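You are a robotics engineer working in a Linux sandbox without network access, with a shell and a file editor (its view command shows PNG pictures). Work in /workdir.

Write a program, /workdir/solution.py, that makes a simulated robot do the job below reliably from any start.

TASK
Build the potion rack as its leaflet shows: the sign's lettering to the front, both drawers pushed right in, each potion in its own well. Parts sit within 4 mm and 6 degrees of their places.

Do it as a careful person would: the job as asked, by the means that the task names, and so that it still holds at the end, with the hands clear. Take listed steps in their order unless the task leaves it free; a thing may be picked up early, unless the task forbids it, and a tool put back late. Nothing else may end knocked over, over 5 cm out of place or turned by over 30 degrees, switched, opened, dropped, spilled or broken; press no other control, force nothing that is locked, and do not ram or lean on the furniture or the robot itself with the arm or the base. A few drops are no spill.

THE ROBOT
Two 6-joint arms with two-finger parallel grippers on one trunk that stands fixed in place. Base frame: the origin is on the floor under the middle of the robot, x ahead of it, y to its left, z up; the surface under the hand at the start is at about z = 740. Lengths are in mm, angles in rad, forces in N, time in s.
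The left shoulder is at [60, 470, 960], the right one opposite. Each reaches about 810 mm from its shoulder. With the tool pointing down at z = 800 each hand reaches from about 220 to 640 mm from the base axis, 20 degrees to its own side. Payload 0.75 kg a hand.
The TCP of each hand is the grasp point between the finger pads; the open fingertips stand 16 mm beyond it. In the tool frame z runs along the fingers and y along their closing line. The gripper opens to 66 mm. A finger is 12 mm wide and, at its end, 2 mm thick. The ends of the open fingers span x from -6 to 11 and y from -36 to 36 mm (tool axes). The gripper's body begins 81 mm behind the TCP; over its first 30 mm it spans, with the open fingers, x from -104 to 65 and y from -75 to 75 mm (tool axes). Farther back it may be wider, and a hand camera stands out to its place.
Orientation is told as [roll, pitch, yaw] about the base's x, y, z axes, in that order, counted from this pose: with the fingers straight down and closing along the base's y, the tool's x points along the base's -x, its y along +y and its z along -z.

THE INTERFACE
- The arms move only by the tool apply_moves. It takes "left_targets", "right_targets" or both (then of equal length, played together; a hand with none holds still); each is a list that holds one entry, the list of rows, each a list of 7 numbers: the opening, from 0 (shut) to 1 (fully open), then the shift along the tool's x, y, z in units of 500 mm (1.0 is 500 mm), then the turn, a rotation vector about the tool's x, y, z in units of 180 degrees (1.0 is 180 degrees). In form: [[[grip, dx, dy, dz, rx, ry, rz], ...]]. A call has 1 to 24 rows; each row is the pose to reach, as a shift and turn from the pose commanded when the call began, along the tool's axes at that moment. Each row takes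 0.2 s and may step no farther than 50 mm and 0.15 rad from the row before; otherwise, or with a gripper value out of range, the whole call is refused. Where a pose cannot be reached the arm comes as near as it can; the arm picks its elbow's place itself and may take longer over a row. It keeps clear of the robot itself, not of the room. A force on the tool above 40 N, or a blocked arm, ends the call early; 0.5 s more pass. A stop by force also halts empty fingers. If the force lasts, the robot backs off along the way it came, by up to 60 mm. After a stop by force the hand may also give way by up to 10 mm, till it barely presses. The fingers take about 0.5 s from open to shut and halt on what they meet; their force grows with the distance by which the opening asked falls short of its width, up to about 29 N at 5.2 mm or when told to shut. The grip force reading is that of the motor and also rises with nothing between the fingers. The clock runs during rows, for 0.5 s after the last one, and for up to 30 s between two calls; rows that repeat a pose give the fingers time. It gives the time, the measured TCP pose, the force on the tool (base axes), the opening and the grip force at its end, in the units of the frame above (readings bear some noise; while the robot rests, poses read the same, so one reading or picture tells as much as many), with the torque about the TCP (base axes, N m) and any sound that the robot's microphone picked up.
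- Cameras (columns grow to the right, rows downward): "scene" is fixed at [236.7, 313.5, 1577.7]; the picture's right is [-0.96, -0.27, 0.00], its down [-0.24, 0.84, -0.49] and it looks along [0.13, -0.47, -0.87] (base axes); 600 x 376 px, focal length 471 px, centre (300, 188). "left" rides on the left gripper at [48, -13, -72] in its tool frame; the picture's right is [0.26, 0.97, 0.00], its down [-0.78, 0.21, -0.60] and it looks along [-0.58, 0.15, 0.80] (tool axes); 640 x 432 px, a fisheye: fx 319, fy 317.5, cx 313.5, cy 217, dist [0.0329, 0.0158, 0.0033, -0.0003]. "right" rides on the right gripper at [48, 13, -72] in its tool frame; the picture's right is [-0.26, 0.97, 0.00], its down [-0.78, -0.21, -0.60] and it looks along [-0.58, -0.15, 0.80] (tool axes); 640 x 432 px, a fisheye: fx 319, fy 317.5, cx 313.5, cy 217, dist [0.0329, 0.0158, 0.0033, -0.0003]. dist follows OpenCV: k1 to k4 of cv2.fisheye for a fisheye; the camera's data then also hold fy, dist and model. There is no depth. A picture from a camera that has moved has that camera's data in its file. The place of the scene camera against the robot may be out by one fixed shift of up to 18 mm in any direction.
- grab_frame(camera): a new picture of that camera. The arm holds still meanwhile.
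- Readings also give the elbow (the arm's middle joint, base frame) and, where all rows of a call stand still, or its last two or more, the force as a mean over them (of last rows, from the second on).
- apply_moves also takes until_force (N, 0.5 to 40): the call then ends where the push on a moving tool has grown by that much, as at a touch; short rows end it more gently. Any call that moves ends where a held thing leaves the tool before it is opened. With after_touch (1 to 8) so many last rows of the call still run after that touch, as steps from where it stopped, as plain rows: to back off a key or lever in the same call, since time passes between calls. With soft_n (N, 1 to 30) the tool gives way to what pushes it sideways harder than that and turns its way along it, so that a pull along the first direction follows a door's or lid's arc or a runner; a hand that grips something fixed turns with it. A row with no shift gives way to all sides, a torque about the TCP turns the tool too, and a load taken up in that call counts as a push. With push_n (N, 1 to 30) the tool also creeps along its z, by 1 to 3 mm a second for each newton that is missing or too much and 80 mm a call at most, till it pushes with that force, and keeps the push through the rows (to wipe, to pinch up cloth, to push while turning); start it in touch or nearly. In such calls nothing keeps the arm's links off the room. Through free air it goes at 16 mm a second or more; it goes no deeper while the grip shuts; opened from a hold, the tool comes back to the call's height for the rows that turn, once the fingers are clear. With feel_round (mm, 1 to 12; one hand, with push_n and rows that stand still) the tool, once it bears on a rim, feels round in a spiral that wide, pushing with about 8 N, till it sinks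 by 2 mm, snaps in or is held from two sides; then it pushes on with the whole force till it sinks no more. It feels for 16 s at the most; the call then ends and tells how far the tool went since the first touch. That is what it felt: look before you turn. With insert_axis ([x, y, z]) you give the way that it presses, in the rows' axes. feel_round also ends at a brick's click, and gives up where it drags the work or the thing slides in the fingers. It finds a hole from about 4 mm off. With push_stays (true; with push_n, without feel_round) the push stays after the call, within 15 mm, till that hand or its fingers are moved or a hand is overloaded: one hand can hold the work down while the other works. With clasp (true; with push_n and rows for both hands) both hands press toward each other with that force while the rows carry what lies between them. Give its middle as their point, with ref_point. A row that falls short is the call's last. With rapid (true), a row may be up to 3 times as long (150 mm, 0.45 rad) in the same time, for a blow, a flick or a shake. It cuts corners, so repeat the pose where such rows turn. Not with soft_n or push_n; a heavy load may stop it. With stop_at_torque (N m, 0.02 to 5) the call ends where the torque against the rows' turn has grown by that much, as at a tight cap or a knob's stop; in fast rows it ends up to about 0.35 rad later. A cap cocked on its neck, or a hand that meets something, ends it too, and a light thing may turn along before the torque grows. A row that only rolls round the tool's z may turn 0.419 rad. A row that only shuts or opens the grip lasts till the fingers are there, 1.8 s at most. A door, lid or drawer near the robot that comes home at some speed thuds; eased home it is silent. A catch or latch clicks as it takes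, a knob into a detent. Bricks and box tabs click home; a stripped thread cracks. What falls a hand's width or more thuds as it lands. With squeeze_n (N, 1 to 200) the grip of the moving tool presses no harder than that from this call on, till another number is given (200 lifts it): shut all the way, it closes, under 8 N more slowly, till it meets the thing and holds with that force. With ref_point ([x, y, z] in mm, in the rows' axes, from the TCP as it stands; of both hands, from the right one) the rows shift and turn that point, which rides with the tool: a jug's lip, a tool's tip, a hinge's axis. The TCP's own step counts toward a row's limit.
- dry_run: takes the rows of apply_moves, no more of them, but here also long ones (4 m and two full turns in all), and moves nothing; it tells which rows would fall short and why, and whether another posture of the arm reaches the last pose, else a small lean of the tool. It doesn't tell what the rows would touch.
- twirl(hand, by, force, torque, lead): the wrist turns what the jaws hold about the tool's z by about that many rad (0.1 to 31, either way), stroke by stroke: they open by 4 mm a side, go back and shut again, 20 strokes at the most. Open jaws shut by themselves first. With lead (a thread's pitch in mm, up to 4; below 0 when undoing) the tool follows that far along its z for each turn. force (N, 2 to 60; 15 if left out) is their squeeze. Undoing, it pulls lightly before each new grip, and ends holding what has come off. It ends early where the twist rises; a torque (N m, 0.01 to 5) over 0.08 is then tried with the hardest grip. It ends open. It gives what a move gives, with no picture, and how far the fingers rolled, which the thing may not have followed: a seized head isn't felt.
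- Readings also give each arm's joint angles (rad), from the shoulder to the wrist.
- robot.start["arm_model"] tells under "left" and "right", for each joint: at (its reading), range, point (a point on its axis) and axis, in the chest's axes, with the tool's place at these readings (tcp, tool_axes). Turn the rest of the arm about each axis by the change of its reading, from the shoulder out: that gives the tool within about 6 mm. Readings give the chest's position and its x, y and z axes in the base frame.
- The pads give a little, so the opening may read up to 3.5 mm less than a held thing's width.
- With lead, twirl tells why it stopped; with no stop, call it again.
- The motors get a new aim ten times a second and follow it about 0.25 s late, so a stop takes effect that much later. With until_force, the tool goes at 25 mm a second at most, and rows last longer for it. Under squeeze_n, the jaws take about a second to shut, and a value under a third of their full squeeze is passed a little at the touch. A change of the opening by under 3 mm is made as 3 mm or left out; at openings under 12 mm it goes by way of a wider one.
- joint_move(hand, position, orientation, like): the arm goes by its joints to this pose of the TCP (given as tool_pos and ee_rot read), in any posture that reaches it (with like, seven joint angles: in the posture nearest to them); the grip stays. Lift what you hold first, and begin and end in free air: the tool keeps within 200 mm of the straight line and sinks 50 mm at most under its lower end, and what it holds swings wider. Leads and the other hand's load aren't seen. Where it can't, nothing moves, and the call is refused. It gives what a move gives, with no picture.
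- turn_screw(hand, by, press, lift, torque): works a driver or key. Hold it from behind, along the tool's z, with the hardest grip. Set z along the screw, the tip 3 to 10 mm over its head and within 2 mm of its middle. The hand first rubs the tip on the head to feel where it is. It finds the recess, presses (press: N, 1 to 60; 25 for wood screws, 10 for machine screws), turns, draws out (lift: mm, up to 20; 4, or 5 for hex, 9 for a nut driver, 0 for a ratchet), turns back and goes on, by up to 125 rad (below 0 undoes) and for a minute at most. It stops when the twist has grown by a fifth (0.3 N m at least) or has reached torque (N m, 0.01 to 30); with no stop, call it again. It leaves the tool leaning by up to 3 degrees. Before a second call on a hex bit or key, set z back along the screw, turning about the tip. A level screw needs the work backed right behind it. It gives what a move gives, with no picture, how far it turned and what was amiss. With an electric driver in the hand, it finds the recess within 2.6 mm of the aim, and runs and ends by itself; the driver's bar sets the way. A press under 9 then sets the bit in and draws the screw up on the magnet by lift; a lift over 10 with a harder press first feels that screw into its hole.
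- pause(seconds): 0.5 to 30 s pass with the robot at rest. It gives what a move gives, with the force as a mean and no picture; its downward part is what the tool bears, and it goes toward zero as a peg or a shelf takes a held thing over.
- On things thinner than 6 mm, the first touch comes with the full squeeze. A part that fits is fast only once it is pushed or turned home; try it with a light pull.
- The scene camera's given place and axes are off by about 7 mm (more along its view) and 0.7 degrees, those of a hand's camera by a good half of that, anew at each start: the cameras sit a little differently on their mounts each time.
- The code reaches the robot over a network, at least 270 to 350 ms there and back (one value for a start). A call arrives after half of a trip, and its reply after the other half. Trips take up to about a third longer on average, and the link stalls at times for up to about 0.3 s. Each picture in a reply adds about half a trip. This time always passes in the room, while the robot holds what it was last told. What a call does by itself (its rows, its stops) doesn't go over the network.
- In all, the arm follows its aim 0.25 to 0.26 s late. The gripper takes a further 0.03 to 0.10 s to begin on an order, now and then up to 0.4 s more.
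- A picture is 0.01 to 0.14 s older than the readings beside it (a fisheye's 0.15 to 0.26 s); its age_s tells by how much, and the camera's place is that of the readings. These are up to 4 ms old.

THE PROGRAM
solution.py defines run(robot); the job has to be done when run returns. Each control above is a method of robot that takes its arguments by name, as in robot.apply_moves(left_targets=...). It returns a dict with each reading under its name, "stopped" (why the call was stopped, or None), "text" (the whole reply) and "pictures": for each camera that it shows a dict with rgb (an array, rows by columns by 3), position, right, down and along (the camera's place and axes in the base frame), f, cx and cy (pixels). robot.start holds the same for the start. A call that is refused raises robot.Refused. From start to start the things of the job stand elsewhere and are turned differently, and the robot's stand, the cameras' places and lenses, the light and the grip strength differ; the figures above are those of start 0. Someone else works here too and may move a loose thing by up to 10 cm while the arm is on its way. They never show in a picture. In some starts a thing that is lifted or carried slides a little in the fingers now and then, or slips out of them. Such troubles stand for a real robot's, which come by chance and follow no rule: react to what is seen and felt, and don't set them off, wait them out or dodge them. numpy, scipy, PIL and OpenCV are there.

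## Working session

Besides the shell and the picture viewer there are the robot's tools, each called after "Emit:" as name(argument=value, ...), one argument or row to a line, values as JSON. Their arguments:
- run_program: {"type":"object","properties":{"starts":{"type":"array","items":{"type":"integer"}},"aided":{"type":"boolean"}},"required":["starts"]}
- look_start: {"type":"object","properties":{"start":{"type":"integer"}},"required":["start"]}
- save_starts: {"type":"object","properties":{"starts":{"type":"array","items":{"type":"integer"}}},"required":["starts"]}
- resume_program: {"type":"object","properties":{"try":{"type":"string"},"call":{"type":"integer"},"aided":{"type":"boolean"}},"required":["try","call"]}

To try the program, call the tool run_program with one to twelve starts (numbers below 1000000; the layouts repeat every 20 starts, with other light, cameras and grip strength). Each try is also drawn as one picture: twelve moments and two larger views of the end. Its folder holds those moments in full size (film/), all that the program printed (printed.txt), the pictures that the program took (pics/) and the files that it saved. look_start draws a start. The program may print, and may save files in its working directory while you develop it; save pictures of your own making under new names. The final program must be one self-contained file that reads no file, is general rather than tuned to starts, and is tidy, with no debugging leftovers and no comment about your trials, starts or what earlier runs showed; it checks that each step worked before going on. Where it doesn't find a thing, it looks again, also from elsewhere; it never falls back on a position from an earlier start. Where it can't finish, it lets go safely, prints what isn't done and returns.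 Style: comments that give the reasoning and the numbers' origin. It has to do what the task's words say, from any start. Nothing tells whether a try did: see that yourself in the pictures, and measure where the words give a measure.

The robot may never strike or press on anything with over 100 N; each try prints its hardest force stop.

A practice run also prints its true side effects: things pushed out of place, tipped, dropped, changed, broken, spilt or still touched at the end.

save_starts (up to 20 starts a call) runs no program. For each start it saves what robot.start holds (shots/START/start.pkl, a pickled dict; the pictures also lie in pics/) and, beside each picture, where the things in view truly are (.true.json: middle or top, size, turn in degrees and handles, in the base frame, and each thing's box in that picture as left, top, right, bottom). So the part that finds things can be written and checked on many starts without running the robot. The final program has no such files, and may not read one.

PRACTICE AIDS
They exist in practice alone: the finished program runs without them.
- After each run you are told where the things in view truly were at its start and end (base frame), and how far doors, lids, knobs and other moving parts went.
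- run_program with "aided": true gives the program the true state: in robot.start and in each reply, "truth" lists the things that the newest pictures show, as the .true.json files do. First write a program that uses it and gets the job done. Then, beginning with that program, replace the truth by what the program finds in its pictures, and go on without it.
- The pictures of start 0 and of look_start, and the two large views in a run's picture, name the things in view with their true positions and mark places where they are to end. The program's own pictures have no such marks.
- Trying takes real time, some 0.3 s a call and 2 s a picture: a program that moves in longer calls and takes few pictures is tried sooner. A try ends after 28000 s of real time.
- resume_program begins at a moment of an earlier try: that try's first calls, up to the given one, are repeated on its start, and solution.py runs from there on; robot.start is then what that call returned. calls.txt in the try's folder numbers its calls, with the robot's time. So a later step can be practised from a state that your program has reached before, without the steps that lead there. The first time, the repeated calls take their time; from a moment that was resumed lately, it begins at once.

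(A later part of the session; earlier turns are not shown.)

```bash
cd /workdir && cat src/a_geom.py src/b_shapes.py
```

```text
import collections
import functools
import itertools

import cv2
import numpy as np
from scipy.ndimage import gaussian_filter
from scipy.spatial.transform import Rotation

# ----------------------------------------------------------------------------
# Poses (4 x 4 matrices, mm) and the arms' kinematics
# ----------------------------------------------------------------------------

DEG = np.pi / 180
EX, EY, EZ = np.eye(3)
RANDOM = np.random.default_rng(0)
FINGERS_DOWN = np.diag([-1.0, 1.0, -1.0])  # the tool's axes at roll = pitch = yaw = 0


def rot(vector):
    return cv2.Rodrigues(np.asarray(vector, float))[0]


def rotvec(matrix):
    return Rotation.from_matrix(matrix).as_rotvec()


def pose(at=(0, 0, 0), axes=None):
    result = np.eye(4)
    result[:3, 3] = at
    if axes is not None:
        result[:3, :3] = axes
    return result


def shift(x=0.0, y=0.0, z=0.0):
    return pose((x, y, z))


def turn(axis, degrees):
    return pose(axes=rot(np.asarray(axis) * degrees * DEG))


def inv(a):
    return pose(-a[:3, :3].T @ a[:3, 3], a[:3, :3].T)


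def apply(a, points):
    return np.asarray(points) @ a[:3, :3].T + a[:3, 3]


def from_twist(twist):
    """The pose of a shift (mm) and a rotation vector (rad)."""
    return pose(twist[:3], rot(twist[3:]))


def to_twist(a):
    return np.concatenate([a[:3, 3], rotvec(a[:3, :3])])


def twist_map(frame):
    """Turns a small twist in a frame's axes into the same motion in the axes in which the frame is given."""
    axes = frame[:3, :3]
    return np.block([[axes, np.cross(frame[:3, 3], axes.T).T], [0 * axes, axes]])


def apart(a, b):
    """Distance (mm) and angle (degrees) between two poses."""
    twist = to_twist(inv(a) @ b)
    return np.linalg.norm(twist[:3]), np.linalg.norm(twist[3:]) / DEG


def between(a, b, share):
    """The pose that share of the way along the straight line from a to b."""
    return a @ from_twist(to_twist(inv(a) @ b) * share)


def unit(vectors):
    return vectors / (np.linalg.norm(vectors, axis=-1, keepdims=True) + 1e-12)


def squared_up(axes):
    """The rotation nearest to a matrix of rounded axes."""
    left, _, right = np.linalg.svd(axes)
    return left @ right


# Link lengths as they follow from the joints' points in robot.start["arm_model"].
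UPPER_ARM, UPPER_ARM_KINK = np.hypot(300, 60), np.arctan2(60, 300)
FOREARM, HAND = 300.0, 199.8


class Kinematics:
    """Waist, shoulder, elbow, forearm roll, wrist pitch and wrist roll of one arm."""

    def __init__(self, model, chest):
        self.shoulder = np.asarray(chest, float) + model["point"][1]
        self.hand_sign = np.sign(model["axis"][0][2])  # the left arm is the right one's mirror image
        self.limits = np.delete(np.array(model["range"]), 2, axis=0)  # the third joint is a dummy

    def frames(self, q):
        """The joints' points and axes (6 x 3 each) and the tool's pose."""
        sign = self.hand_sign
        waist = rot(EZ * sign * q[0])
        elbow = self.shoulder + waist @ rot(EY * (q[1] + UPPER_ARM_KINK)) @ EZ * UPPER_ARM
        forearm = waist @ rot(EY * (q[1] + q[2]))
        wrist = elbow + forearm[:, 2] * FOREARM
        rolled = forearm @ rot(EZ * sign * q[3])
        tool = rolled @ rot(EY * q[4]) @ rot(EZ * sign * q[5])
        points = np.array([self.shoulder, self.shoulder, elbow, wrist, wrist, wrist])
        axes = np.array([EZ * sign, waist[:, 1], waist[:, 1], forearm[:, 2] * sign, rolled[:, 1], tool[:, 2] * sign])
        return points, axes, pose(wrist + tool[:, 2] * HAND, tool)

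    def tool(self, q):
        return self.frames(q)[2]

    def jacobian(self, q):
        """The tool's twist, in its own axes, for each joint's turn."""
        points, axes, tool = self.frames(q)
        return np.hstack([np.cross(axes, tool[:3, 3] - points) @ tool[:3, :3], axes @ tool[:3, :3]]).T

    def stretch(self, tools):
        """How far the wrist is from the shoulder; the straight arm gives 606 mm."""
        return np.linalg.norm(tools[..., :3, 3] - HAND * tools[..., :3, 2] - self.shoulder, axis=-1)

    def joints(self, tools):
        """The elbow-up joint angles for one pose or a stack of poses."""
        wrist = tools[..., :3, 3] - HAND * tools[..., :3, 2] - self.shoulder
        heading = np.arctan2(wrist[..., 1], wrist[..., 0])
        cosine = ((wrist ** 2).sum(-1) - UPPER_ARM ** 2 - FOREARM ** 2) / (2 * UPPER_ARM * FOREARM)
        bend = np.arccos(np.clip(cosine, -1, 1))
        lean = (np.arctan2(np.hypot(wrist[..., 0], wrist[..., 1]), wrist[..., 2])
                - np.arctan2(FOREARM * np.sin(bend), UPPER_ARM + FOREARM * np.cos(bend)))
        (ch, sh), (cp, sp) = ((np.cos(angle), np.sin(angle)) for angle in (heading, lean + bend))
        forearm_axes = np.stack([ch * cp, sh * cp, -sp, -sh, ch, 0 * ch, ch * sp, sh * sp, cp], -1)
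        hand = forearm_axes.reshape(*heading.shape, 3, 3) @ tools[..., :3, :3]
        sign = self.hand_sign
        return np.stack([sign * heading, lean - UPPER_ARM_KINK, bend + UPPER_ARM_KINK,
                         sign * np.arctan2(hand[..., 1, 2], hand[..., 0, 2]),
                         np.arccos(np.clip(hand[..., 2, 2], -1, 1)),
                         sign * np.arctan2(hand[..., 2, 1], -hand[..., 2, 0])], -1)
from a_geom import *

# ----------------------------------------------------------------------------
# Shapes of the kit and of the gripper, built from convex solids
# ----------------------------------------------------------------------------

# Colours of faces that look up and of upright ones, as the hand cameras show them in neutral
# light. Slots and wells are drawn as flat patches of their own, darker colour.
COLOURS = {
    "board": ((202, 151, 92), (110, 75, 38)),
    "mat": ((108, 152, 113), (108, 152, 113)),
    "bench": ((222, 180, 120), (130, 100, 62)),
    "plinth": ((209, 143, 98), (95, 52, 26)),
    "slot": ((62, 32, 20), (62, 32, 20)),
    "green": ((92, 128, 92), (50, 72, 45)),
    "wood": ((248, 206, 143), (132, 99, 58)),
    "floor": ((190, 157, 111), (132, 99, 58)),
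    "hole": ((80, 57, 32), (80, 57, 32)),
    "well": ((155, 122, 80), (155, 122, 80)),
    "purple": ((150, 110, 175), (72, 43, 76)),
    "sign": ((105, 98, 88), (45, 34, 25)),
    "label": ((200, 165, 105), (142, 112, 72)),
    "cork": ((218, 168, 102), (148, 106, 56)),
    "red potion": ((195, 48, 35), (143, 38, 22)),
    "yellow potion": ((232, 183, 30), (170, 125, 18)),
    "green potion": ((68, 158, 52), (55, 105, 30)),
    "blue potion": ((62, 95, 180), (56, 66, 115)),
    "black": ((45, 42, 40), (35, 32, 30)),
}
MATERIAL = {name: index for index, name in enumerate(COLOURS)}
PATCH = 0.02  # thickness of a flat patch: it only has to win against the face under it


def box(x, y, z, material):
    """A solid is two or more rings of corners, joined point by point, and a material."""
    ring = [(x[0], y[0]), (x[1], y[0]), (x[1], y[1]), (x[0], y[1])]
    return [(*p, z[0]) for p in ring], [(*p, z[1]) for p in ring], material


def about(middle, width):
    return middle - width / 2, middle + width / 2


def lathe(profile, material, at=(0, 0), corners=20):
    """A solid of revolution about z, from pairs of radius and height."""
    angles = np.arange(corners) * 2 * np.pi / corners
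    ring = np.stack([np.cos(angles), np.sin(angles), 0 * angles], 1)
    return *(ring * radius + (*at, z) for radius, z in profile), material


def moved(where, solid):
    return *(apply(where, ring) for ring in solid[:-1]), solid[-1]


class Shape:
    """A rigid thing: its faces' planes, for rays and clearances, and sample points along its edges.

    Rough solids hide what lies behind them and are kept clear of, but their edges are not measured.
    """

    def __init__(self, solids, rough=(), spacing=3.0):
        planes, first, materials, corners, edges, wires = [], [], [], [], [], []
        for index, (*rings, material) in enumerate([*solids, *rough]):
            points, start = np.vstack(rings).astype(float), len(corners)
            numbers = np.arange(len(points)).reshape(len(rings), -1).tolist()
            faces = [numbers[0], numbers[-1]]
            faces += [[a[k - 1], a[k], b[k], b[k - 1]] for a, b in zip(numbers, numbers[1:]) for k in range(len(a))]
            first.append(len(planes))
            materials.append(MATERIAL[material])
            corners.extend(points)
            bordering = {}
            for face in faces:
                middle = points[face].mean(0)
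                normal = unit(np.cross(points[face] - middle, np.roll(points[face], -1, 0) - middle).sum(0))
                normal *= np.sign(normal @ (middle - points.mean(0)))
                planes.append([*normal, -normal @ middle])
                for pair in zip(face, face[1:] + face[:1]):
                    bordering.setdefault(tuple(sorted(pair)), []).append(normal)
            for (a, b), normals in bordering.items():
                length = np.linalg.norm(points[a] - points[b])
                wires.extend(np.linspace(points[a], points[b], int(length / 7) + 2))
                samples = int(min(length / spacing, 10 + length / (3 * spacing)) + 0.5) if index < len(solids) else 0
                edges += [(start + a, start + b, (k + 0.5) / samples, index, *normals[0], *normals[1])
                          for k in range(samples)]
        self.planes, self.first = np.array(planes), np.array(first)
        self.materials, self.corners = np.array(materials), np.array(corners)
        self.wires = np.array(wires)[np.unique(np.round(np.array(wires) / 3), axis=0, return_index=True)[1]]
        self.is_rough = np.arange(len(first)) >= len(solids)
        self.low, self.high = self.corners.min(0), self.corners.max(0)
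        self.middle, self.radius = (self.low + self.high) / 2, np.linalg.norm(self.high - self.low) / 2
        edges = np.array(edges).reshape(-1, 10)
        self._set_edges(edges)
        self._set_edges(edges[self._showing(edges[:, 3].astype(int))])

    def _set_edges(self, edges):
        self.edges = edges
        a, b = self.corners[edges[:, 0].astype(int)], self.corners[edges[:, 1].astype(int)]
        self.points, self.tangents = a + (b - a) * edges[:, 2:3], unit(b - a)
        self.normals = edges[:, 4:7], edges[:, 7:10]

    def _showing(self, owners):
        """Drops the seams where two solids of one material merge into a flat face."""
        first, second = self.normals
        filled = np.ones(len(owners), int)
        for a, b in (1, 1), (1, -1), (-1, 1):
            inside = self.gaps(self.points + 0.004 * (a * first + b * second)) < 0
            filled += (inside & (self.materials == self.materials[owners, None])).any(1)
        return filled % 2 == 1

    def gaps(self, points):
        """Each point's distance from each solid (never overrated); below 0 inside it."""
        return np.maximum.reduceat(points @ self.planes[:, :3].T + self.planes[:, 3], self.first, axis=1)

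    def cast(self, origin, rays):
        """The depth at which each ray enters the shape, the solid and the face's normal there."""
        slope = rays.astype(np.float32) @ self.planes[:, :3].T.astype(np.float32)
        slope[slope == 0] = 1e-9
        depth = -(self.planes[:, :3] @ origin + self.planes[:, 3]).astype(np.float32) / slope
        entries = np.where(slope < 0, depth, -np.inf)
        enter = np.maximum.reduceat(entries, self.first, axis=1)
        leave = np.minimum.reduceat(np.where(slope > 0, depth, np.inf), self.first, axis=1)
        enter[(enter > leave) | (enter < 0)] = np.inf
        solid = enter.argmin(1)
        nearest = enter[np.arange(len(rays)), solid]
        return nearest, solid, self.planes[(entries == nearest[:, None]).argmax(1), :3]


# All of the kit's measures were taken from close hand-camera pictures. Every part is described
# as it stands in the finished rack: x to the back, y to the left, z up from its lowest face.

PLAY = 0.8  # by so much slots, holes and wells are wider than what goes into them
PLATE = 8.0  # thickness of the sides and the divider
PLINTH_TOP = 20.0
SIDE_Y, WELL_Y = 66.0, 28.0
WELL_FLOOR = 5.0  # the wood left under a well


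def plinth_solids():
    """Three slots take the plates' tabs, and a rib stops the drawers."""
    patch = PLINTH_TOP, PLINTH_TOP + PATCH
    return [box((-80, 80), (-95, 95), (0, PLINTH_TOP), "plinth"),
            box((23, 28), (-58, 58), (PLINTH_TOP, 30), "plinth"),
            box(about(-13, 44 + PLAY), about(0, PLATE + PLAY), patch, "slot"),
            *(box(about(5, 70 + PLAY), about(y, PLATE + PLAY), patch, "slot") for y in (-SIDE_Y, SIDE_Y))]


def side_solids():
    """The tab, two steps and the post, then the treads' two pegs and the prongs of the sign's fork."""
    outline = (((-36, 34), (0, 14)), ((-56, -12), (14, 50)), ((-12, 32), (14, 92)), ((32, 56), (14, 152)),
               ((-42, -28), (50, 62)), ((2, 16), (92, 104)), ((32, 40.6), (152, 164)), ((47.4, 56), (152, 164)))
    return [box(x, about(0, PLATE), z, "green") for x, z in outline]


def divider_solids():
    return [box((-22, 22), about(0, PLATE), (0, 14), "green"), box((-35, 35), about(0, PLATE), (14, 49), "green")]


def tread_solids():
    top, bottom = (14, 14 + PATCH), (-PATCH, 0)
    return [box((-21, 21), (-83, 83), (0, 14), "wood"),
            *(box(about(0, 14 + PLAY), about(y, PLATE + PLAY), z, "hole")
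              for y in (-SIDE_Y, SIDE_Y) for z in (top, bottom)),
            *(lathe([(11.8, z) for z in top], "well", (0, y), 12) for y in (-WELL_Y, WELL_Y))]


def sign_solids():
    """The top is half an ellipse. Two notches straddle the sides' posts."""
    angles = np.linspace(0, np.pi, 11)
    outline = [(88, 8), *zip(88 * np.cos(angles), 25.5 + 14.5 * np.sin(angles)), (-88, 8)]
    notch = about(SIDE_Y, PLATE + PLAY)
    return [([(-3, y, z) for y, z in outline], [(3, y, z) for y, z in outline], "sign"),
            *(box((-3, 3), y, (0, 8), "sign") for y in ((-88, -notch[1]), (-notch[0], notch[0]), (notch[1], 88))),
            box((-3 - PATCH, -3), (-55, 55), (5, 32), "label")]


def drawer_solids():
    """Three walls, the floor, the front and its knob."""
    forward = shift(z=18) @ turn(EY, 90)
    return [box((-25, 42.5), (-28.5, -25.5), (0, 31), "wood"),
            box((-25, 42.5), (25.5, 28.5), (0, 31), "wood"),
            box((39.5, 42.5), (-25.5, 25.5), (0, 31), "wood"),
            box((-25, 39.5), (-25.5, 25.5), (0, 3.5), "floor"),
            box((-29.7, -25), (-28.5, 28.5), (0, 34), "purple"),
            moved(forward, lathe(((6, -42.5), (6, -36)), "wood", corners=14)),
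            moved(forward, lathe(((3, -36), (3, -29.7)), "wood", corners=12))]


def potion_solids(name):
    """Body, neck, lip and cork."""
    return [lathe(((10.85, 0), (10.85, 28), (9, 32.8), (5.9, 36.5), (4.3, 37.6)), name),
            lathe(((4.3, 37.6), (4.3, 42.9)), name, corners=14),
            lathe(((4.3, 42.9), (5.6, 43.7)), name, corners=14),
            lathe(((3.4, 43.7), (4.2, 50)), "cork", corners=14)]


# The pairs of rails on the board: the plate that they hold upright, their middle, its yaw and their length.
RAILS = (("side", 30, 244, 90, 80), ("side", 90, 256, 90, 80), ("divider", 60, 148, 0, 52), ("sign", 93, -222, 0, 180))


def board_solids():
    """The board, with its rails and the stops at the plinth's corners."""
    rails = []
    for name, x, y, yaw, length in RAILS:
        where, half = shift(x, y) @ turn(EZ, yaw + 90 * (name == "sign")), 6 if name == "sign" else 7
        rails += [moved(where, box(about(0, length), about(side * half, 5), (0, 12), "wood")) for side in (-1, 1)]
    stops = [box(about(x * 73, 28), about(y * 88, 28), (0, 8), "wood") for x in (-1, 1) for y in (-1, 1)]
    return [box((-175, 125), (-330, 330), (-8, 0), "board")], rails + stops


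def unexplored_solids():
    """Where loose parts may stand before they have been seen; a side, the tallest, is 164 mm high."""
    return [box((-200, 140), (-360, 360), (0, 170), "wood")]


def ground_solids():
    return [box((-210, 160), (-270, 270), (-9, -8), "mat"), box((-230, 420), (-900, 550), (-50, -9), "bench")]


def surroundings_solids():
    """Room that is left alone, in the rack's frame: the bench, the leaflet's place and a towel's."""
    leaflet = [box((back, 420), (-480, 480), (z, z), "wood")[0] for back, z in ((140, -9), (280, 270))]
    return [box((-260, 420), (-700, 700), (-60, -9), "wood"), (*leaflet, "wood"), box((40, 240), (-640, -345), (-9, 70), "wood")]


def stand_solids():
    """The robot's own stand, from the shoulders, as dry runs tell it (115 mm ahead, 127 below), with 10 mm to spare."""
    return [box((-400, 125), (-800, 800), (-300, -117), "black")]


def finger_solids(side):
    """One finger in the tool's frame with the gripper shut: the measured wedge and the rough rest."""
    def ring(x, y, z):
        return [(a, side * b, c) for a, b, c in box(x, y, (z, z), "black")[0]]

    end, middle = ring((-0.6, 9.3), (-0.3, 1.3), 16), ring((-13.2, 16.8), (3.1, 15.9), -20)
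    knuckle = ring((-27, 27), (5, 27), -50)
    return [(end, middle, "black")], [(middle, knuckle, "black"),
                                      (ring((-31, 33), (5, 29), -50), ring((-31, 33), (5, 29), -81), "black")]


def palm_solids(hand_sign):
    """Crossbar, wrist, the large camera block and the small camera, in the tool's frame."""
    return [box((-36, 26), (-75, 75), (-112, -81), "black"),
            box((-36, 32), (-30, 30), (-225, -112), "black"),
            box((-106, -36), (-34, 34), (-138, -86), "black"),
            box((26, 66), about(13 * hand_sign, 26), (-98, -70), "black")]
```

```bash
cd /workdir && cat src/c_vision.py
```

```text
from b_shapes import *

# ----------------------------------------------------------------------------
# Fitting the shapes to pictures
# ----------------------------------------------------------------------------


def spread(mm, degrees, frame=np.eye(4)):
    """The covariance of a twist from its standard deviations along and about the axes of a frame."""
    effect = twist_map(frame) * np.concatenate([np.ones(3) * mm, np.ones(3) * degrees * DEG])
    return effect @ effect.T


class Body:
    """A frame that rides on its parent (or stands in the base frame), perhaps with a shape.

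    doubt is the covariance of its pose, as a twist in its own axes; None holds it fixed.
    """

    def __init__(self, name, local, shape=None, parent=None, doubt=None):
        self.name, self.local, self.shape, self.parent, self.doubt = name, local, shape, parent, doubt

    @property
    def pose(self):
        return self.local if self.parent is None else self.parent.pose @ self.local

    def put(self, where, parent, doubt):
        self.local = where if parent is None else inv(parent.pose) @ where
        self.parent, self.doubt = parent, doubt

    def chain(self):
        return [self] + ([] if self.parent is None else self.parent.chain())


def camera_pose(picture):
    return pose(picture["position"], squared_up(np.column_stack([picture[axis] for axis in ("right", "down", "along")])))


def tones(rgb):
    """Log brightness and two log colour ratios: light and colour cast only shift them."""
    red, green, blue = np.moveaxis(np.log(np.asarray(rgb, np.float32) + 10), -1, 0)
    return np.stack([(red + green + blue) / 3, red - green, green - blue], -1)


GAMMA = 1.5  # with this exponent, tabs and their slots measure the same from both sides
TONES = tones(list(COLOURS.values()))  # material, (facing up, upright), tone
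TONE_SPREAD = np.array([[0.22, 0.07, 0.10], [0.38, 0.13, 0.20]])  # upright faces take on the colours round them
TONE_SLACK = np.array([2.2 if "potion" in name else 1.5 if name in ("slot", "hole", "well", "purple") else 1.0
                       for name in COLOURS])


def expected_tones(materials, upward):
    share = np.clip(upward, 0, 1)[:, None]
    mean = TONES[materials, 0] * share + TONES[materials, 1] * (1 - share)
    return mean, (TONE_SPREAD[0] * share + TONE_SPREAD[1] * (1 - share)) * TONE_SLACK[materials, None]


def likeness(tone, mean, deviation):
    """1 for the expected colour, falling off slowly enough to forgive shadows and gloss."""
    return 1 / (1 + (((tone - mean) / deviation) ** 2).sum(-1) / 9) ** 2


class View:
    """One picture with its lens and the body of its camera (x right, y down, z along)."""

    def __init__(self, picture, camera, cast=(0, 0, 0)):
        self.camera, self.cast, self.foreground = camera, np.array(cast, float), []
        # The lens blurs light, not grey values: edges are only unbiased with the gamma undone.
        self.light = cv2.GaussianBlur(np.asarray(picture["rgb"], np.float32) ** GAMMA, (0, 0), 0.6)
        self.rgb = self.light ** (1 / GAMMA)
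        self.focal = np.array([picture["f"], picture.get("fy", picture["f"])])
        self.centre = np.array([picture["cx"], picture["cy"]])
        self.bend = np.array([1, *picture["dist"]]) if picture.get("model") == "fisheye" else None
        self.size = np.array(self.rgb.shape[1::-1])

    def freeze(self, foreground, doubt):
        """Keeps the camera, and the bodies that hid part of the picture, where they were when it was taken."""
        self.camera = Body(self.camera.name, self.camera.pose, doubt=doubt)
        self.foreground = [Body(body.name, inv(self.camera.pose) @ body.pose, body.shape, self.camera) for body in foreground]
        return self

    def _radius(self, angle):
        if self.bend is None:
            return np.tan(np.minimum(angle, 1.5))
        return angle * np.polyval(self.bend[::-1], angle ** 2)

    def project(self, points):
        """Pixels of points that are given in the camera's frame."""
        off_axis = np.hypot(points[..., 0], points[..., 1]) + 1e-9
        scale = self._radius(np.arctan2(off_axis, points[..., 2])) / off_axis
        return points[..., :2] * scale[..., None] * self.focal + self.centre

    def pixels(self, points):
        return self.project(apply(inv(self.camera.pose), points))

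    def rays(self, pixels):
        """Unit rays through pixels, in the base frame."""
        flat = (pixels - self.centre) / self.focal
        radius = np.linalg.norm(flat, axis=-1, keepdims=True) + 1e-9
        angles = np.linspace(0, 1.45, 600)
        angle = np.interp(radius, self._radius(angles), angles)
        return np.concatenate([flat / radius * np.sin(angle), np.cos(angle)], -1) @ self.camera.pose[:3, :3].T

    def shows(self, pixels, border=4):
        """The fisheye's corners are black beyond 1.13 focal lengths from the centre."""
        inside = ((pixels > border) & (pixels < self.size - 1 - border)).all(-1)
        return inside & (np.linalg.norm((pixels - self.centre) / self.focal, axis=-1) < 1.11)

    def sample(self, pixels):
        grid = np.asarray(pixels, np.float32).reshape(-1, pixels.shape[-2], 2)
        colours = cv2.remap(self.light, grid, None, cv2.INTER_LINEAR, borderMode=cv2.BORDER_REPLICATE)
        return colours.reshape(*pixels.shape[:-1], 3)

    def render(self, bodies, pixels):
        """What the model shows at pixels: depth, body, material, upward part of the normal, roughness."""
        rays, eye = self.rays(pixels), self.camera.pose[:3, 3]
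        depth, upward = np.full(len(rays), np.inf), np.zeros(len(rays))
        owner, material, rough = np.full(len(rays), -1), np.full(len(rays), -1), np.zeros(len(rays), bool)
        for index, body in enumerate([*bodies, *self.foreground]):
            where, shape = body.pose, body.shape
            to_middle = apply(where, shape.middle) - eye
            slack = to_middle @ to_middle - shape.radius ** 2
            near = np.flatnonzero(rays @ to_middle > (np.sqrt(slack) if slack > 0 else -np.inf))
            if len(near):
                reach, solid, normal = shape.cast(apply(inv(where), eye), rays[near] @ where[:3, :3])
                nearer = reach < depth[near]
                near, solid = near[nearer], solid[nearer]
                depth[near], owner[near], upward[near] = reach[nearer], index, normal[nearer] @ where[2, :3]
                material[near], rough[near] = shape.materials[solid], shape.is_rough[solid]
        return depth, owner, material, upward, rough


class Edges:
    """The model's edge points that a view should show, and the colours expected on their two sides."""

    BESIDE = 2.0  # px: far enough from an edge to be clear of its blur

    def __init__(self, view, bodies, measured):
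        self.view, self.bodies = view, bodies
        eye = view.camera.pose[:3, 3]
        found = []
        for index, body in enumerate(bodies):
            if body in measured:
                shape, where = body.shape, body.pose
                to_eye = apply(inv(where), eye) - shape.points
                first, second = ((normal * to_eye).sum(1) > 0 for normal in shape.normals)
                crease = (shape.normals[0] * shape.normals[1]).sum(1) < 0.6
                keep = np.flatnonzero((first != second) | (first & crease))
                found.append(np.column_stack([np.full(len(keep), index), keep, apply(where, shape.points[keep]),
                                              shape.tangents[keep] @ where[:3, :3].T]))
        found = np.vstack(found)
        pixels = view.pixels(found[:, 2:5])
        along = view.pixels(found[:, 2:5] + 0.1 * found[:, 5:]) - pixels
        # Points closer together than a pixel, or off the picture, tell nothing.
        keep = view.shows(pixels) & (np.linalg.norm(along, axis=1) > 0.03)
        found, pixels, along = found[keep], pixels[keep], unit(along[keep])
        across = along[:, ::-1] * (1, -1)

        offsets = np.array([-self.BESIDE - 0.6, -0.25, 0.25, self.BESIDE + 0.6])
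        beside = pixels + offsets[:, None, None] * across
        depth, _, material, upward, rough = (a.reshape(4, -1) for a in view.render(bodies, beside.reshape(-1, 2)))
        mean, deviation = (a.reshape(4, -1, 3) for a in expected_tones(material.ravel(), upward.ravel()))
        known = material >= 0
        mean[~known] = 0
        # An edge counts where it is in plain sight, has some contrast, and no second edge runs close by.
        step = np.linalg.norm((mean[2] - mean[1]) / TONE_SPREAD[0], axis=1)
        other = np.linalg.norm((mean[[0, 3]] - mean[[1, 2]]) / TONE_SPREAD[0], axis=2).max(0)
        distance = np.linalg.norm(found[:, 2:5] - eye, axis=1)
        keep = (depth[1:3].max(0) > distance - 1.5) & ~rough.any(0) & (step > 1) & (other < 0.5 * step)
        keep &= np.abs(depth[1:3] - distance).min(0) < 6
        self.owner, self.index = found[keep, 0].astype(int), found[keep, 1].astype(int)
        self.pixels, self.along, self.across = pixels[keep], along[keep], across[keep]
        self.mean, self.deviation, self.known = mean[::3, keep], deviation[::3, keep], known[::3, keep]
        self.material, self.upward, self.contrast = material[::3, keep], upward[::3, keep], step[keep]
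        # The shapes are good to about 0.25 mm, which is more than a pixel for what is near the lens.
        self.slack = np.hypot(1, 0.25 * view.focal[0] / distance[keep])

    def points(self):
        points = np.zeros((len(self.owner), 3))
        for index in np.unique(self.owner):
            body, mine = self.bodies[index], self.owner == index
            points[mine] = apply(body.pose, body.shape.points[self.index[mine]])
        return points

    def offsets(self):
        """How far across the edge each point has moved since it was first projected, in px."""
        return ((self.view.pixels(self.points()) - self.pixels) * self.across).sum(1)

    def jacobian(self, unknowns):
        """The offsets' change with the twists of the unknown bodies."""
        points, view = self.points(), self.view
        gradient = ((view.pixels(points + 0.01 * np.eye(3)[:, None]) - view.pixels(points)) * self.across).sum(2).T * 100
        result = np.zeros((len(points), 6 * len(unknowns)))
        for column, unknown in enumerate(unknowns):
            carries = np.array([unknown in body.chain() for body in self.bodies])[self.owner]
            sign = carries[:, None] - float(unknown in view.camera.chain())
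            where = unknown.pose
            twist = np.hstack([gradient @ where[:3, :3], np.cross(points - where[:3, 3], gradient) @ where[:3, :3]])
            result[:, 6 * column:6 * column + 6] = sign * twist
        return result

    def search(self, reach):
        """Scores every half pixel within reach of each point as the place of its edge."""
        pad = int(2 * self.BESIDE)
        steps = np.arange(-2 * reach - pad, 2 * reach + pad + 1) / 2
        line = self.pixels[:, None] + steps[:, None] * self.across[:, None]
        colours = sum(self.view.sample(line + k * self.along[:, None]) for k in (-1.2, 0, 1.2)) / 3
        tone = tones(colours ** (1 / GAMMA)) - self.view.cast
        sides = tone[:, :-2 * pad], tone[:, 2 * pad:]
        score = 1.0
        for own, other in (0, 1), (1, 0):
            # Against an unknown background, any colour will do but the thing's own.
            fits = likeness(sides[own], self.mean[own][:, None], self.deviation[own][:, None])
            differs = 1 - 0.8 * likeness(sides[own], sides[other], 2 * TONE_SPREAD[0])
            score = score * np.where(self.known[own][:, None], fits, differs)
        seen, wanted = (sides[1] - sides[0]) / TONE_SPREAD[0], (self.mean[1] - self.mean[0]) / TONE_SPREAD[0]
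        agree = np.clip((unit(seen) * unit(wanted)[:, None]).sum(2), 0, 1)
        strength = (seen ** 2).sum(2)
        score = np.sqrt(score) * np.where(self.known.all(0)[:, None], agree, 1) * strength / (strength + 0.5)

        # The edge itself is where the colour changes fastest.
        change = colours[:, pad + 2:2 - pad] - colours[:, pad - 2:-pad - 2]
        slope = np.linalg.norm(change, axis=2)
        before, here, after = slope[:, :-2], slope[:, 1:-1], slope[:, 2:]
        peak = (here > before) & (here >= after) & self.view.shows(line[:, pad + 1:-pad - 1])
        self.places = steps[pad + 1:-pad - 1] + 0.25 * (after - before) / np.maximum(2 * here - before - after, 1e-6)
        self.scores = np.where(peak, score[:, 1:-1], 0)
        self.sides = [side[:, 1:-1] for side in sides]
        # Where the picture is less than half as bright as expected, the shadow swallows most edges.
        shade = self.mean[..., 0].max(0) - np.maximum(*(side[:, side.shape[1] // 2, 0] for side in sides))
        self.lit = np.clip((1.1 - shade) / 0.6, 0.15, 1)

    def match(self, offsets, blur):
        """The best candidate near each offset: its place, its weight and its index."""
        blur = np.maximum(blur, 0.75 * self.slack)[:, None]
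        weight = self.scores * np.exp(-0.5 * np.minimum(((self.places - offsets[:, None]) / blur) ** 2, 50))
        best = weight.argmax(1)
        rows = np.arange(len(best))
        return self.places[rows, best], weight[rows, best] / (weight[rows, best] + 0.15), best

    def worth(self, blur):
        """A table of what it is worth to move each point by each half-pixel step."""
        kernel = np.exp(-0.5 * (np.arange(-int(6 * blur), int(6 * blur) + 1) / (2 * blur)) ** 2)
        return np.log1p(np.minimum(cv2.filter2D(self.scores, -1, kernel[None], borderType=cv2.BORDER_CONSTANT), 1) / 0.3)

    def balance(self):
        """Learns the picture's brightness and colour cast from the faces beside well-matched edges."""
        _, weight, best = self.match(self.offsets(), 1.0)
        seen = np.stack([side[np.arange(len(best)), best] for side in self.sides])
        use = self.known & (self.upward > 0.7) & (weight > 0.4) & (TONE_SLACK[self.material] == 1)
        use &= self.material != MATERIAL["black"]
        if use.sum() > 30:
            self.view.cast += np.median((seen - self.mean)[use], axis=0)


class Fit:
    """Moves the doubtful bodies until the model's edges lie on those of the pictures."""

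    NOISE = 1.0  # px; neighbouring points err alike, so this is several times one point's scatter

    def __init__(self, views, bodies, measured):
        self.views, self.bodies, self.measured = views, bodies, measured
        chains = [link for body in [*measured, *(view.camera for view in views)] for link in body.chain()]
        self.unknowns = [body for body in dict.fromkeys(chains) if body.doubt is not None]
        self.priors = [body.local.copy() for body in self.unknowns]
        size = 6 * len(self.unknowns)
        self.prior_doubt = np.zeros((size, size))
        for k, body in enumerate(self.unknowns):
            self.prior_doubt[6 * k:6 * k + 6, 6 * k:6 * k + 6] = body.doubt + spread(1e-3, 1e-3)
        self.prior_weight = np.linalg.inv(self.prior_doubt)
        self.doubt = self.prior_doubt

    def run(self, balance=False):
        reach = self._look(self.prior_doubt)
        if reach > 5:
            self._explore(self.prior_doubt, reach)
            self._look(reach=max(6, reach // 3))
            self._explore(self.prior_doubt / 9, max(6, reach // 3))
        self._settle(3.0, 2.0, 1.5, 1.0)
        for edges in self.edges * balance:
            edges.balance()
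        self._look(reach=5)
        self._settle(1.5, 1.0, 0.8, 0.7)
        self.results = [body.local.copy() for body in self.unknowns]
        self.matched = [edges.match(edges.offsets(), 0.8)[1] > 0.45 for edges in self.edges]
        return self

    def restore(self, poses):
        """Puts the bodies back to self.priors or to self.results."""
        for body, local in zip(self.unknowns, poses):
            body.local = local.copy()

    def _departure(self):
        return np.concatenate([to_twist(inv(prior) @ body.local) for body, prior in zip(self.unknowns, self.priors)])

    def _move(self, step):
        for k, body in enumerate(self.unknowns):
            body.local = body.local @ from_twist(step[6 * k:6 * k + 6])

    def _look(self, doubt=None, reach=None):
        self.edges = [Edges(view, self.bodies, self.measured) for view in self.views]
        self.edges = [edges for edges in self.edges if len(edges.owner)]
        if reach is None:
            jacobians = [edges.jacobian(self.unknowns) for edges in self.edges]
            wander = np.concatenate([np.sqrt(((j @ doubt) * j).sum(1)) for j in jacobians] + [[1.0]])
            reach = int(np.clip(3 * np.percentile(wander, 90), 5, 60))
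        for edges in self.edges:
            edges.search(reach)
        return reach

    def _explore(self, doubt, reach):
        """Cross-entropy search, which does not get caught on the nearest edge as the fine fit would."""
        if not self.edges:
            return
        jacobian = np.vstack([edges.jacobian(self.unknowns) for edges in self.edges])
        rows = np.unique(np.linspace(0, len(jacobian) - 1, 500).astype(int))
        jacobian, departure = jacobian[rows], self._departure()
        mean = np.zeros(len(doubt))
        for blur in np.geomspace(max(reach / 8, 1.5), 1.2, 4):
            table = np.vstack([edges.worth(blur) for edges in self.edges])[rows]
            table[:, [0, -1]] = 0
            for _ in range(3):
                steps = mean + RANDOM.standard_normal((700, len(mean))) @ np.linalg.cholesky(doubt).T
                columns = np.clip(2 * steps @ jacobian.T + table.shape[1] / 2, 0, table.shape[1] - 1).astype(int)
                total = departure + steps
                value = table[np.arange(len(rows)), columns].sum(1) - ((total @ self.prior_weight) * total).sum(1)
                best = steps[np.argsort(-value)[:50]]
                doubt = 0.75 * (best - mean).T @ (best - mean) / len(best) + 0.2 * doubt
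                mean = best.mean(0)
        self._move(mean)

    def _settle(self, *blurs):
        for blur in blurs:
            normal, pull = self.prior_weight.copy(), -self.prior_weight @ self._departure()
            for edges in self.edges:
                offsets, jacobian = edges.offsets(), edges.jacobian(self.unknowns)
                places, weight, _ = edges.match(offsets, blur)
                weighted = jacobian.T * weight / (self.NOISE * edges.slack) ** 2
                normal += weighted @ jacobian
                pull += weighted @ (places - offsets)
            self.doubt = np.linalg.inv(normal)
            self._move(self.doubt @ pull)

    def support(self, *bodies):
        """How many of these bodies' edge points should show, and the share that was found. Faint ones count less."""
        expected = found = 0.0
        for edges, matched in zip(self.edges, self.matched):
            mine = np.isin(edges.owner, [self.bodies.index(body) for body in bodies if body in self.bodies])
            weight = mine * np.minimum(edges.contrast / 4, 1) ** 2 * np.where(matched, 1, edges.lit)
            expected += weight.sum()
            found += weight @ matched
        return round(expected), found / max(expected, 1)

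    def doubt_of(self, body):
        k = 6 * self.unknowns.index(body)
        return self.doubt[k:k + 6, k:k + 6]

    def misses(self, body, share, count=10):
        """A part in place has two thirds of its edge points or more, less in shadow; chance gives a quarter."""
        expected, found = self.support(body)
        return expected >= count and found < share


def merit(count, share):
    """Rates a fit's support. A pose that hides most of a part mustn't win with a few lucky points."""
    return count * (share - 0.4)


def refit(part, views, bodies, doubt, strays, count):
    """Fits one part from its pose and from count more, drawn round it with the covariance strays.

    Leaves it at the best of them, with a slight preference for the first, and gives that fit's support.
    """
    start, tries = part.local, []
    for stray in np.zeros(6), *RANDOM.multivariate_normal(np.zeros(6), strays, count):
        # In many small steps, a wide turn keeps to its axis.
        part.local, part.doubt = start @ np.linalg.matrix_power(from_twist(stray / 64), 64), doubt
        fit = Fit(views, bodies, [part]).run()
        tries.append((merit(*fit.support(part)) + 3 * (not tries), fit.support(part), part.local))
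        fit.restore(fit.priors)
    _, support, part.local = max(tries, key=lambda one: one[0])
    return support
```

```bash
cd /workdir && cat src/d_arm.py src/e_bench.py
```

```text
from c_vision import *

# ----------------------------------------------------------------------------
# One arm: where its hand truly is, and how to bring it somewhere
# ----------------------------------------------------------------------------

OPENING = 66.0
FINGER_SHAPES = {side: Shape(*finger_solids(side), spacing=1.5) for side in (-1, 1)}


class Mishap(Exception):
    """A step didn't go as planned. The job then takes stock and tries again."""


class Stuck(Exception):
    """The job can't be finished."""


class PoseError:
    """A Kalman filter for the difference between the hand's true pose and the one read from the motors.

    Its state: the joints' offsets (6), their give under the arm's weight (6), a shift of the shoulder (3)
    and a twist of the hand (6) that holds only near the posture of the last look.
    """

    PRIOR = np.concatenate([np.array([1.2, 1.5, 1.5, 3, 3, 3, 0, 2, 2, 3, 3, 3]) * DEG, [6, 6, 4],
                            [2, 2, 2], [0.5 * DEG] * 3]) ** 2
    NEAR = 0.5  # rad: over such a change of posture the local twist is forgotten

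    def __init__(self, kinematics):
        self.kinematics = kinematics
        self.state, self.doubt, self.last = np.zeros(21), np.diag(self.PRIOR), np.zeros(6)

    def _levers(self, q):
        """The hand's lever about each joint against gravity, in arm lengths."""
        points, axes, tool = self.kinematics.frames(q)
        return (np.cross(apply(tool, (-15, 0, -110)) - points, -EZ) * axes).sum(1) / (600, 600, 400, 200, 200, 200)

    def _kept(self, q):
        return np.concatenate([np.ones(15), np.full(6, np.exp(-0.5 * ((q - self.last) ** 2).sum() / self.NEAR ** 2))])

    def true_pose(self, q):
        state = self.state * self._kept(q)
        return (shift(*state[12:15]) @ self.kinematics.tool(q + state[:6] + state[6:12] * self._levers(q))
                @ from_twist(state[15:]))

    def joints_for(self, tool):
        """The joint readings at which the hand truly has this pose."""
        q = self.last
        for _ in range(4):
            state = self.state * self._kept(q)
            q = (self.kinematics.joints(shift(*-state[12:15]) @ tool @ inv(from_twist(state[15:])))
                 - state[:6] - state[6:12] * self._levers(q))
        return q

    def _spread(self, q):
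        kept, jacobian = self._kept(q), self.kinematics.jacobian(q + self.state[:6])
        doubt = self.doubt * np.outer(kept, kept) + np.diag(self.PRIOR * (1 - kept ** 2))
        doubt[15:, 15:] += spread(0.5, 0.12)  # the readings' noise
        shoulder = np.vstack([self.kinematics.tool(q)[:3, :3].T, np.zeros((3, 3))])
        return doubt, np.hstack([jacobian, jacobian * self._levers(q), shoulder, np.eye(6)])

    def unsettle(self, q):
        """Allows for the joints' backlash, about a degree each, which a push on the hand can take up."""
        effect = self.kinematics.jacobian(q) * DEG
        self.state, self.doubt, self.last = self.state * self._kept(q), self._spread(q)[0], q
        self.doubt[15:, 15:] += effect @ effect.T

    def unanchor(self, anchor):
        """Allows for the anchor's own error. To the arm, that is a turn of its waist and a shift of its shoulder."""
        effect = np.zeros((21, 3))
        effect[12:15] = np.column_stack([EX, EY, np.cross(EZ, self.kinematics.shoulder - anchor)])
        effect[0, 2] = self.kinematics.hand_sign
        self.doubt = self.doubt + effect @ np.diag([25, 25, 5 * DEG]) ** 2 @ effect.T

    def doubt_at(self, q):
        doubt, effect = self._spread(q)
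        return effect @ doubt @ effect.T

    def learn(self, q, tool, tool_doubt):
        """Takes in the outcome of a fit that began from true_pose(q) and doubt_at(q)."""
        doubt, effect = self._spread(q)
        before = effect @ doubt @ effect.T
        gain = doubt @ effect.T @ np.linalg.inv(before)
        self.state, self.last = self.state * self._kept(q), q
        for _ in range(3):
            self.state = self.state + gain @ to_twist(inv(self.true_pose(q)) @ tool)
        self.doubt = doubt - gain @ (before - tool_doubt) @ gain.T


class Arm:
    # Measured in free air, for each joint, in rad: the command leads the reading by LEAD_UP while the angle
    # grows and by LEAD_DOWN while it shrinks. The shoulder's large figure is the arm's weight at 480 mm.
    LEAD_UP = np.array([3, -3.5, 4, 4, 6, 3.5]) / 1000
    LEAD_DOWN = np.array([-3, -40, -14, -3, -6, -4]) / 1000
    STIFFNESS = np.array([120, 165, 180, 70, 120, 20]) * 1000.0  # N mm / rad, from pressing on the board

    def __init__(self, robot, name):
        self.robot, self.name = robot, name
        self.kinematics = Kinematics(robot.start["arm_model"][name], robot.start["chest position"])
        self.error = PoseError(self.kinematics)
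        self.hand = Body(name + " hand", np.eye(4), Shape([], palm_solids(self.kinematics.hand_sign)))
        self.fingers = [Body(name + " finger", np.eye(4), FINGER_SHAPES[side], self.hand) for side in (-1, 1)]
        self.note(robot.start)
        self.camera = Body(name + " camera", inv(self.read) @ camera_pose(robot.start["pictures"][name]), None, self.hand)
        self.opening, self.held, self.grasp = OPENING, None, None
        self.heading, self.trim = np.zeros(6), np.zeros((2, 6))
        self.aim, self.aim_is_exact = self.read, False

    @property
    def bodies(self):
        return [self.hand, *self.fingers]

    def note(self, reply):
        axes = Rotation.from_euler("xyz", reply[self.name + "_ee_rot"]).as_matrix() @ FINGERS_DOWN
        self.read = pose(reply[self.name + "_tool_pos"], axes)
        self.q = self.kinematics.joints(self.read)
        self.width, self.force = reply[self.name + "_width"], np.array(reply[self.name + "_wrist_force"])
        self.hand.local = self.error.true_pose(self.q)
        self.set_fingers(self.width)

    def set_fingers(self, width):
        for side, finger in zip((-1, 1), self.fingers):
            finger.local = shift(y=side * width / 2)

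    def _lead(self, q):
        """What the command must be ahead of the reading to get the joints through their friction."""
        lever = np.linalg.norm((self.kinematics.tool(q)[:3, 3] - self.kinematics.shoulder)[:2])
        down = self.LEAD_DOWN * (1, 0.25 + 0.75 * lever / 480, 1, 1, 1, 1) + self.trim[0]
        return down + (self.LEAD_UP + self.trim[1] - down) * (self.heading + 1) / 2

    def _send(self, aims, **options):
        """Plays the aims as rows, 24 to a call."""
        while aims:
            rows = [[self.opening / OPENING, *(to_twist(inv(self.aim) @ aim) / (500, 500, 500, np.pi, np.pi, np.pi)).tolist()]
                    for aim in aims[:24]]
            reply = self.robot.apply_moves(**{self.name + "_targets": [rows]}, **options)
            self.note(reply)
            if reply["stopped"] or "out of reach" in reply["text"]:
                self.aim, self.aim_is_exact = self.read, False
                raise Mishap(f"the {self.name} arm stopped short: {reply['stopped'] or 'out of reach'}")
            self.aim, aims = aims[:24][-1], aims[24:]

    def resync(self):
        """Rows count from the commanded pose, which isn't told; a joint move on the spot sets it. Needs free air."""
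        if not self.aim_is_exact:
            aim = self.kinematics.tool(self.q + self._lead(self.q))
            angles = Rotation.from_matrix(aim[:3, :3] @ FINGERS_DOWN).as_euler("xyz")
            try:
                self.note(self.robot.joint_move(hand=self.name, position=aim[:3, 3].tolist(), orientation=angles.tolist(),
                                                like=np.insert(self.q, 2, 0).tolist()))
                self.aim, self.aim_is_exact = aim, True
            except self.robot.Refused:
                pass  # the leads' trim makes up for it until the next chance

    def play(self, postures, force=None, **options):
        """Goes through the postures, one to a row. With force (N, base frame) it leans on what is in its way."""
        aims, previous = [], self.q
        for q in postures:
            motion, load, previous = q - previous, 0, q
            if force is not None:
                # The joints are kept on the point of going where it pushes, whatever else they do meanwhile.
                jacobian, push = self.kinematics.jacobian(q), np.append(force @ self.kinematics.tool(q)[:3, :3], np.zeros(3))
                motion, load = np.linalg.solve(jacobian, 10 * unit(push)), jacobian.T @ push / self.STIFFNESS
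            self.heading = np.clip(self.heading + motion / 0.002, -1, 1)
            aim, last = self.kinematics.tool(q + self._lead(q) + load), (aims or [self.aim])[-1]
            steps = int(max(np.divide(apart(last, aim), (45, 8)))) + 1  # a row may step 50 mm and 8.6 degrees
            aims += [between(last, aim, (k + 1) / steps) for k in range(steps)]
        self._send(aims + aims[-1:], **options)

    def line(self, target, step=20.0):
        """Postures along the straight line to a true pose, step mm (or a third as many degrees) apart."""
        steps = int(max(np.divide(apart(self.hand.pose, target), (step, step / 3)))) + 1
        return [self.error.joints_for(between(self.hand.pose, target, (k + 1) / steps)) for k in range(steps)]

    def move(self, target, step=20.0, **options):
        """A straight move through free air; what it misses by trims the leads."""
        postures = self.line(target, step)
        self.play(postures, **options)
        miss = np.clip(postures[-1] - self.q, -0.015, 0.015)
        self.trim = np.clip(self.trim + miss * (0.35 + 0.2 * np.outer((-1, 1), self.heading)), -0.025, 0.025)

    def settle(self, target, mm=1.0, degrees=0.6, tries=5):
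        for _ in range(tries):
            if max(np.divide(apart(self.hand.pose, target), (mm, degrees))) < 1:
                break
            self.move(target)

    def give(self, direction):
        """How far the fingertips yield to a push along a direction, in mm/N."""
        levers = self.kinematics.jacobian(self.q)[:3].T @ (direction @ self.read[:3, :3])
        return (levers ** 2 / self.STIFFNESS).sum()

    def grip(self, opening):
        self.opening = opening
        self._send([self.aim] * 3)
from d_arm import *

# ----------------------------------------------------------------------------
# What stands on the bench, and looking at it
# ----------------------------------------------------------------------------

SHAPES = {"side": Shape(side_solids()), "divider": Shape(divider_solids()), "tread": Shape(tread_solids()),
          "sign": Shape(sign_solids()), "drawer": Shape(drawer_solids()), "plinth": Shape(plinth_solids()),
          "board": Shape(*board_solids()), "surroundings": Shape([], surroundings_solids()),
          "ground": Shape([], ground_solids()), "stand": Shape([], stand_solids()), "unexplored": Shape([], unexplored_solids()),
          **{name: Shape(potion_solids(name), spacing=2.2) for name in COLOURS if "potion" in name}}
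BOARD_LEVEL = 749.0  # the task gives the bench as 740 high; the board and the mat under it add 9 mm
# In the order of the search: what is found no longer misleads it, so the most striking parts come first.
KIT = ("red potion", "yellow potion", "green potion", "blue potion", "drawer", "drawer", "side", "side", "divider",
       "sign", "tread", "tread")


class Part(Body):
    """A part of the kit. drift is how far it may stray between two looks, as a covariance."""

    def __init__(self, name):
        super().__init__(name, np.eye(4), SHAPES[name])
        self.kind = name.split()[-1]
        self.drift = self.place = self.origin = None
        self.support, self.doubtful = (0, 0.0), False
        self.failures = collections.Counter()  # by arm and grasp

    def lay(self, where, mm, degrees):
        """It lies on something level, so its height and tilt are known best."""
        level = inv(where) @ shift(*apply(where, self.shape.middle))
        self.put(where, None, spread((mm, mm, mm / 3), (degrees / 3, degrees / 3, degrees), level))
        self.drift = spread((0.25, 0.25, 0.05), (0.1, 0.1, 0.25), level)

    def relabel(self, twin):
        """Takes as its frame another one in which it looks the same."""
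        self.local = self.local @ twin
        effect = twist_map(inv(twin))
        self.doubt, self.drift = effect @ self.doubt @ effect.T, effect @ self.drift @ effect.T

    def keep_to_place(self):
        """A part that has been built in can only be within its play; that makes it a landmark, too."""
        home, play = self.place.plinth.pose @ self.place.local, self.place.play
        stray = np.clip(to_twist(inv(home) @ self.pose), -play, play)
        self.put(home @ from_twist(stray), None, np.diag(play / 2.5) ** 2)

    def attach(self, hand, tool, pinch):
        """Between flat pads it turns easily, slides seldom, and can hardly tilt."""
        self.local, self.parent = inv(tool), hand
        self.doubt = spread((1, 0.5, 0.7), (1.5, 2.5, 1.5), tool @ shift(*pinch))
        self.drift = spread((0.3, 0.2, 0.15), (0.4, 3, 0.4), tool @ shift(*pinch))


class Bench:
    def __init__(self, robot):
        self.robot = robot
        self.arms = [Arm(robot, "left"), Arm(robot, "right")]
        self.casts, self.last_view = {}, None
        # The plinth is the anchor: all other poses, the hands' too, are measured against it.
        # Until it has been seen, it only marks the middle of the arms' reach.
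        self.plinth = Body("plinth", shift(480, 0, BOARD_LEVEL), SHAPES["plinth"])
        self.board = Body("board", np.eye(4), SHAPES["board"], self.plinth)
        self.surroundings = Body("surroundings", np.eye(4), SHAPES["surroundings"], self.plinth)
        self.unexplored = Body("unexplored", np.eye(4), SHAPES["unexplored"], self.plinth)
        self.parts, self.missing = [], [Part(name) for name in KIT]

    def other(self, arm):
        return self.arms[1 - self.arms.index(arm)]

    def obstacles(self, but=None):
        """A missing part may still be where it was last seen."""
        unsure = {self.unexplored if part.drift is None else part for part in self.missing}
        return [body for body in [*self.things, *unsure, self.surroundings, self.stand] if body is not but]

    @property
    def stand(self):
        left, right = (arm.kinematics.shoulder + arm.error.state[12:15] for arm in self.arms)
        return Body("stand", pose((left + right) / 2, rot(EZ * (right - left)[0] / (left - right)[1])), SHAPES["stand"])

    @property
    def things(self):
        return [self.board, self.plinth, *self.parts]

    @property
    def landmarks(self):
        return [self.board, self.plinth, *(part for part in self.parts if part.place)]

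    @property
    def bodies(self):
        return self.things + [body for arm in self.arms for body in arm.bodies]

    def calibrate_camera(self, arm, picture):
        """The fingers' outlines tell how the camera sits on its mount. A crease can pass for one, hence the tries."""
        arm.camera.doubt, tries = spread((2.8, 2.8, 5.5), 0.3), []
        for _ in range(8):
            fit = Fit([View(picture, arm.camera)], arm.fingers, arm.fingers).run()
            tries.append((fit.support(*arm.fingers)[1], arm.camera.local))
            fit.restore(fit.priors)
        arm.camera.local, arm.camera.doubt = max(tries, key=lambda one: one[0])[1], None

    def picture(self, arm):
        return self.robot.grab_frame(camera=arm.name)["pictures"][arm.name]

    def view(self, arm, picture=None):
        return View(picture or self.picture(arm), arm.camera, self.casts.get(arm, np.zeros(3)))

    def fit(self, arm, view):
        """Fits the hand, the board (loose by 1 mm against the plinth) and all parts to a picture of that hand."""
        self.board.local, self.board.doubt = np.eye(4), spread((0.7, 0.7, 0), (0, 0, 0.3))
        arm.hand.local, arm.hand.doubt = arm.error.true_pose(arm.q), arm.error.doubt_at(arm.q)
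        fit = Fit([view], self.bodies, self.things).run(balance=True)
        arm.hand.doubt = None
        return fit

    def keep(self, arm, fit):
        arm.error.learn(arm.q, arm.hand.local, fit.doubt_of(arm.hand))
        self.casts[arm] = fit.views[0].cast
        for part in self.parts:
            part.doubt = fit.doubt_of(part) + part.drift
            if part.place:
                part.keep_to_place()

    def look(self, arm, part=None, picture=None):
        """Takes a picture, learns from it, and marks the loose parts that should show in it and don't.

        The given part is the one that matters now; it is also sought a little way from where it was.
        """
        view = self.view(arm, picture)
        fit = self.fit(arm, view)
        count, share = fit.support(*self.landmarks)
        if count >= 15 and share < 0.7:
            fit.restore(fit.priors)
            arm.error.unsettle(arm.q)
            fit = max(fit, self.fit(arm, view), key=lambda one: one.support(*self.landmarks)[1])
            fit.restore(fit.results)
        if part and fit.misses(part, 0.75):
            fit = self._seek_near(arm, view, fit, part)
        self.keep(arm, fit)
        for other in self.parts:
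            if other is part:
                part.doubtful, part.support = fit.misses(part, 0.45), fit.support(part)
            elif not other.place and other.parent is None and fit.misses(other, 0.3, 25):
                other.doubtful = True
        to_camera = twist_map(inv(arm.camera.local))
        self.last_view = view.freeze(arm.fingers, to_camera @ fit.doubt_of(arm.hand) @ to_camera.T + spread(0.7, 0.1))
        return self.last_view

    def _seek_near(self, arm, view, fit, part):
        """Tries poses up to a centimetre off, in the fingers only along the pads. Gives the fit anew if one is clearly better."""
        slack = spread((3, 0, 3), 0, inv(part.local)) if part.parent is arm.hand else spread(3, 3, shift(*part.shape.middle))
        doubt, wider = part.doubt, 6 * part.drift + slack
        part.local = fit.priors[fit.unknowns.index(part)]
        count, share = refit(part, [view], self.bodies, wider, wider, 4)
        found = part.local
        part.doubt = doubt
        fit.restore(fit.results)
        if share < max(fit.support(part)[1] + 0.15, 0.6) or merit(count, share) < max(merit(*fit.support(part)), 0) + 4:
            return fit
        part.local, part.doubt = found, part.drift + slack / 9
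        return self.fit(arm, view)

    def lose(self, part):
        self.parts.remove(part)
        self.missing.append(part)
        part.doubtful = False
```

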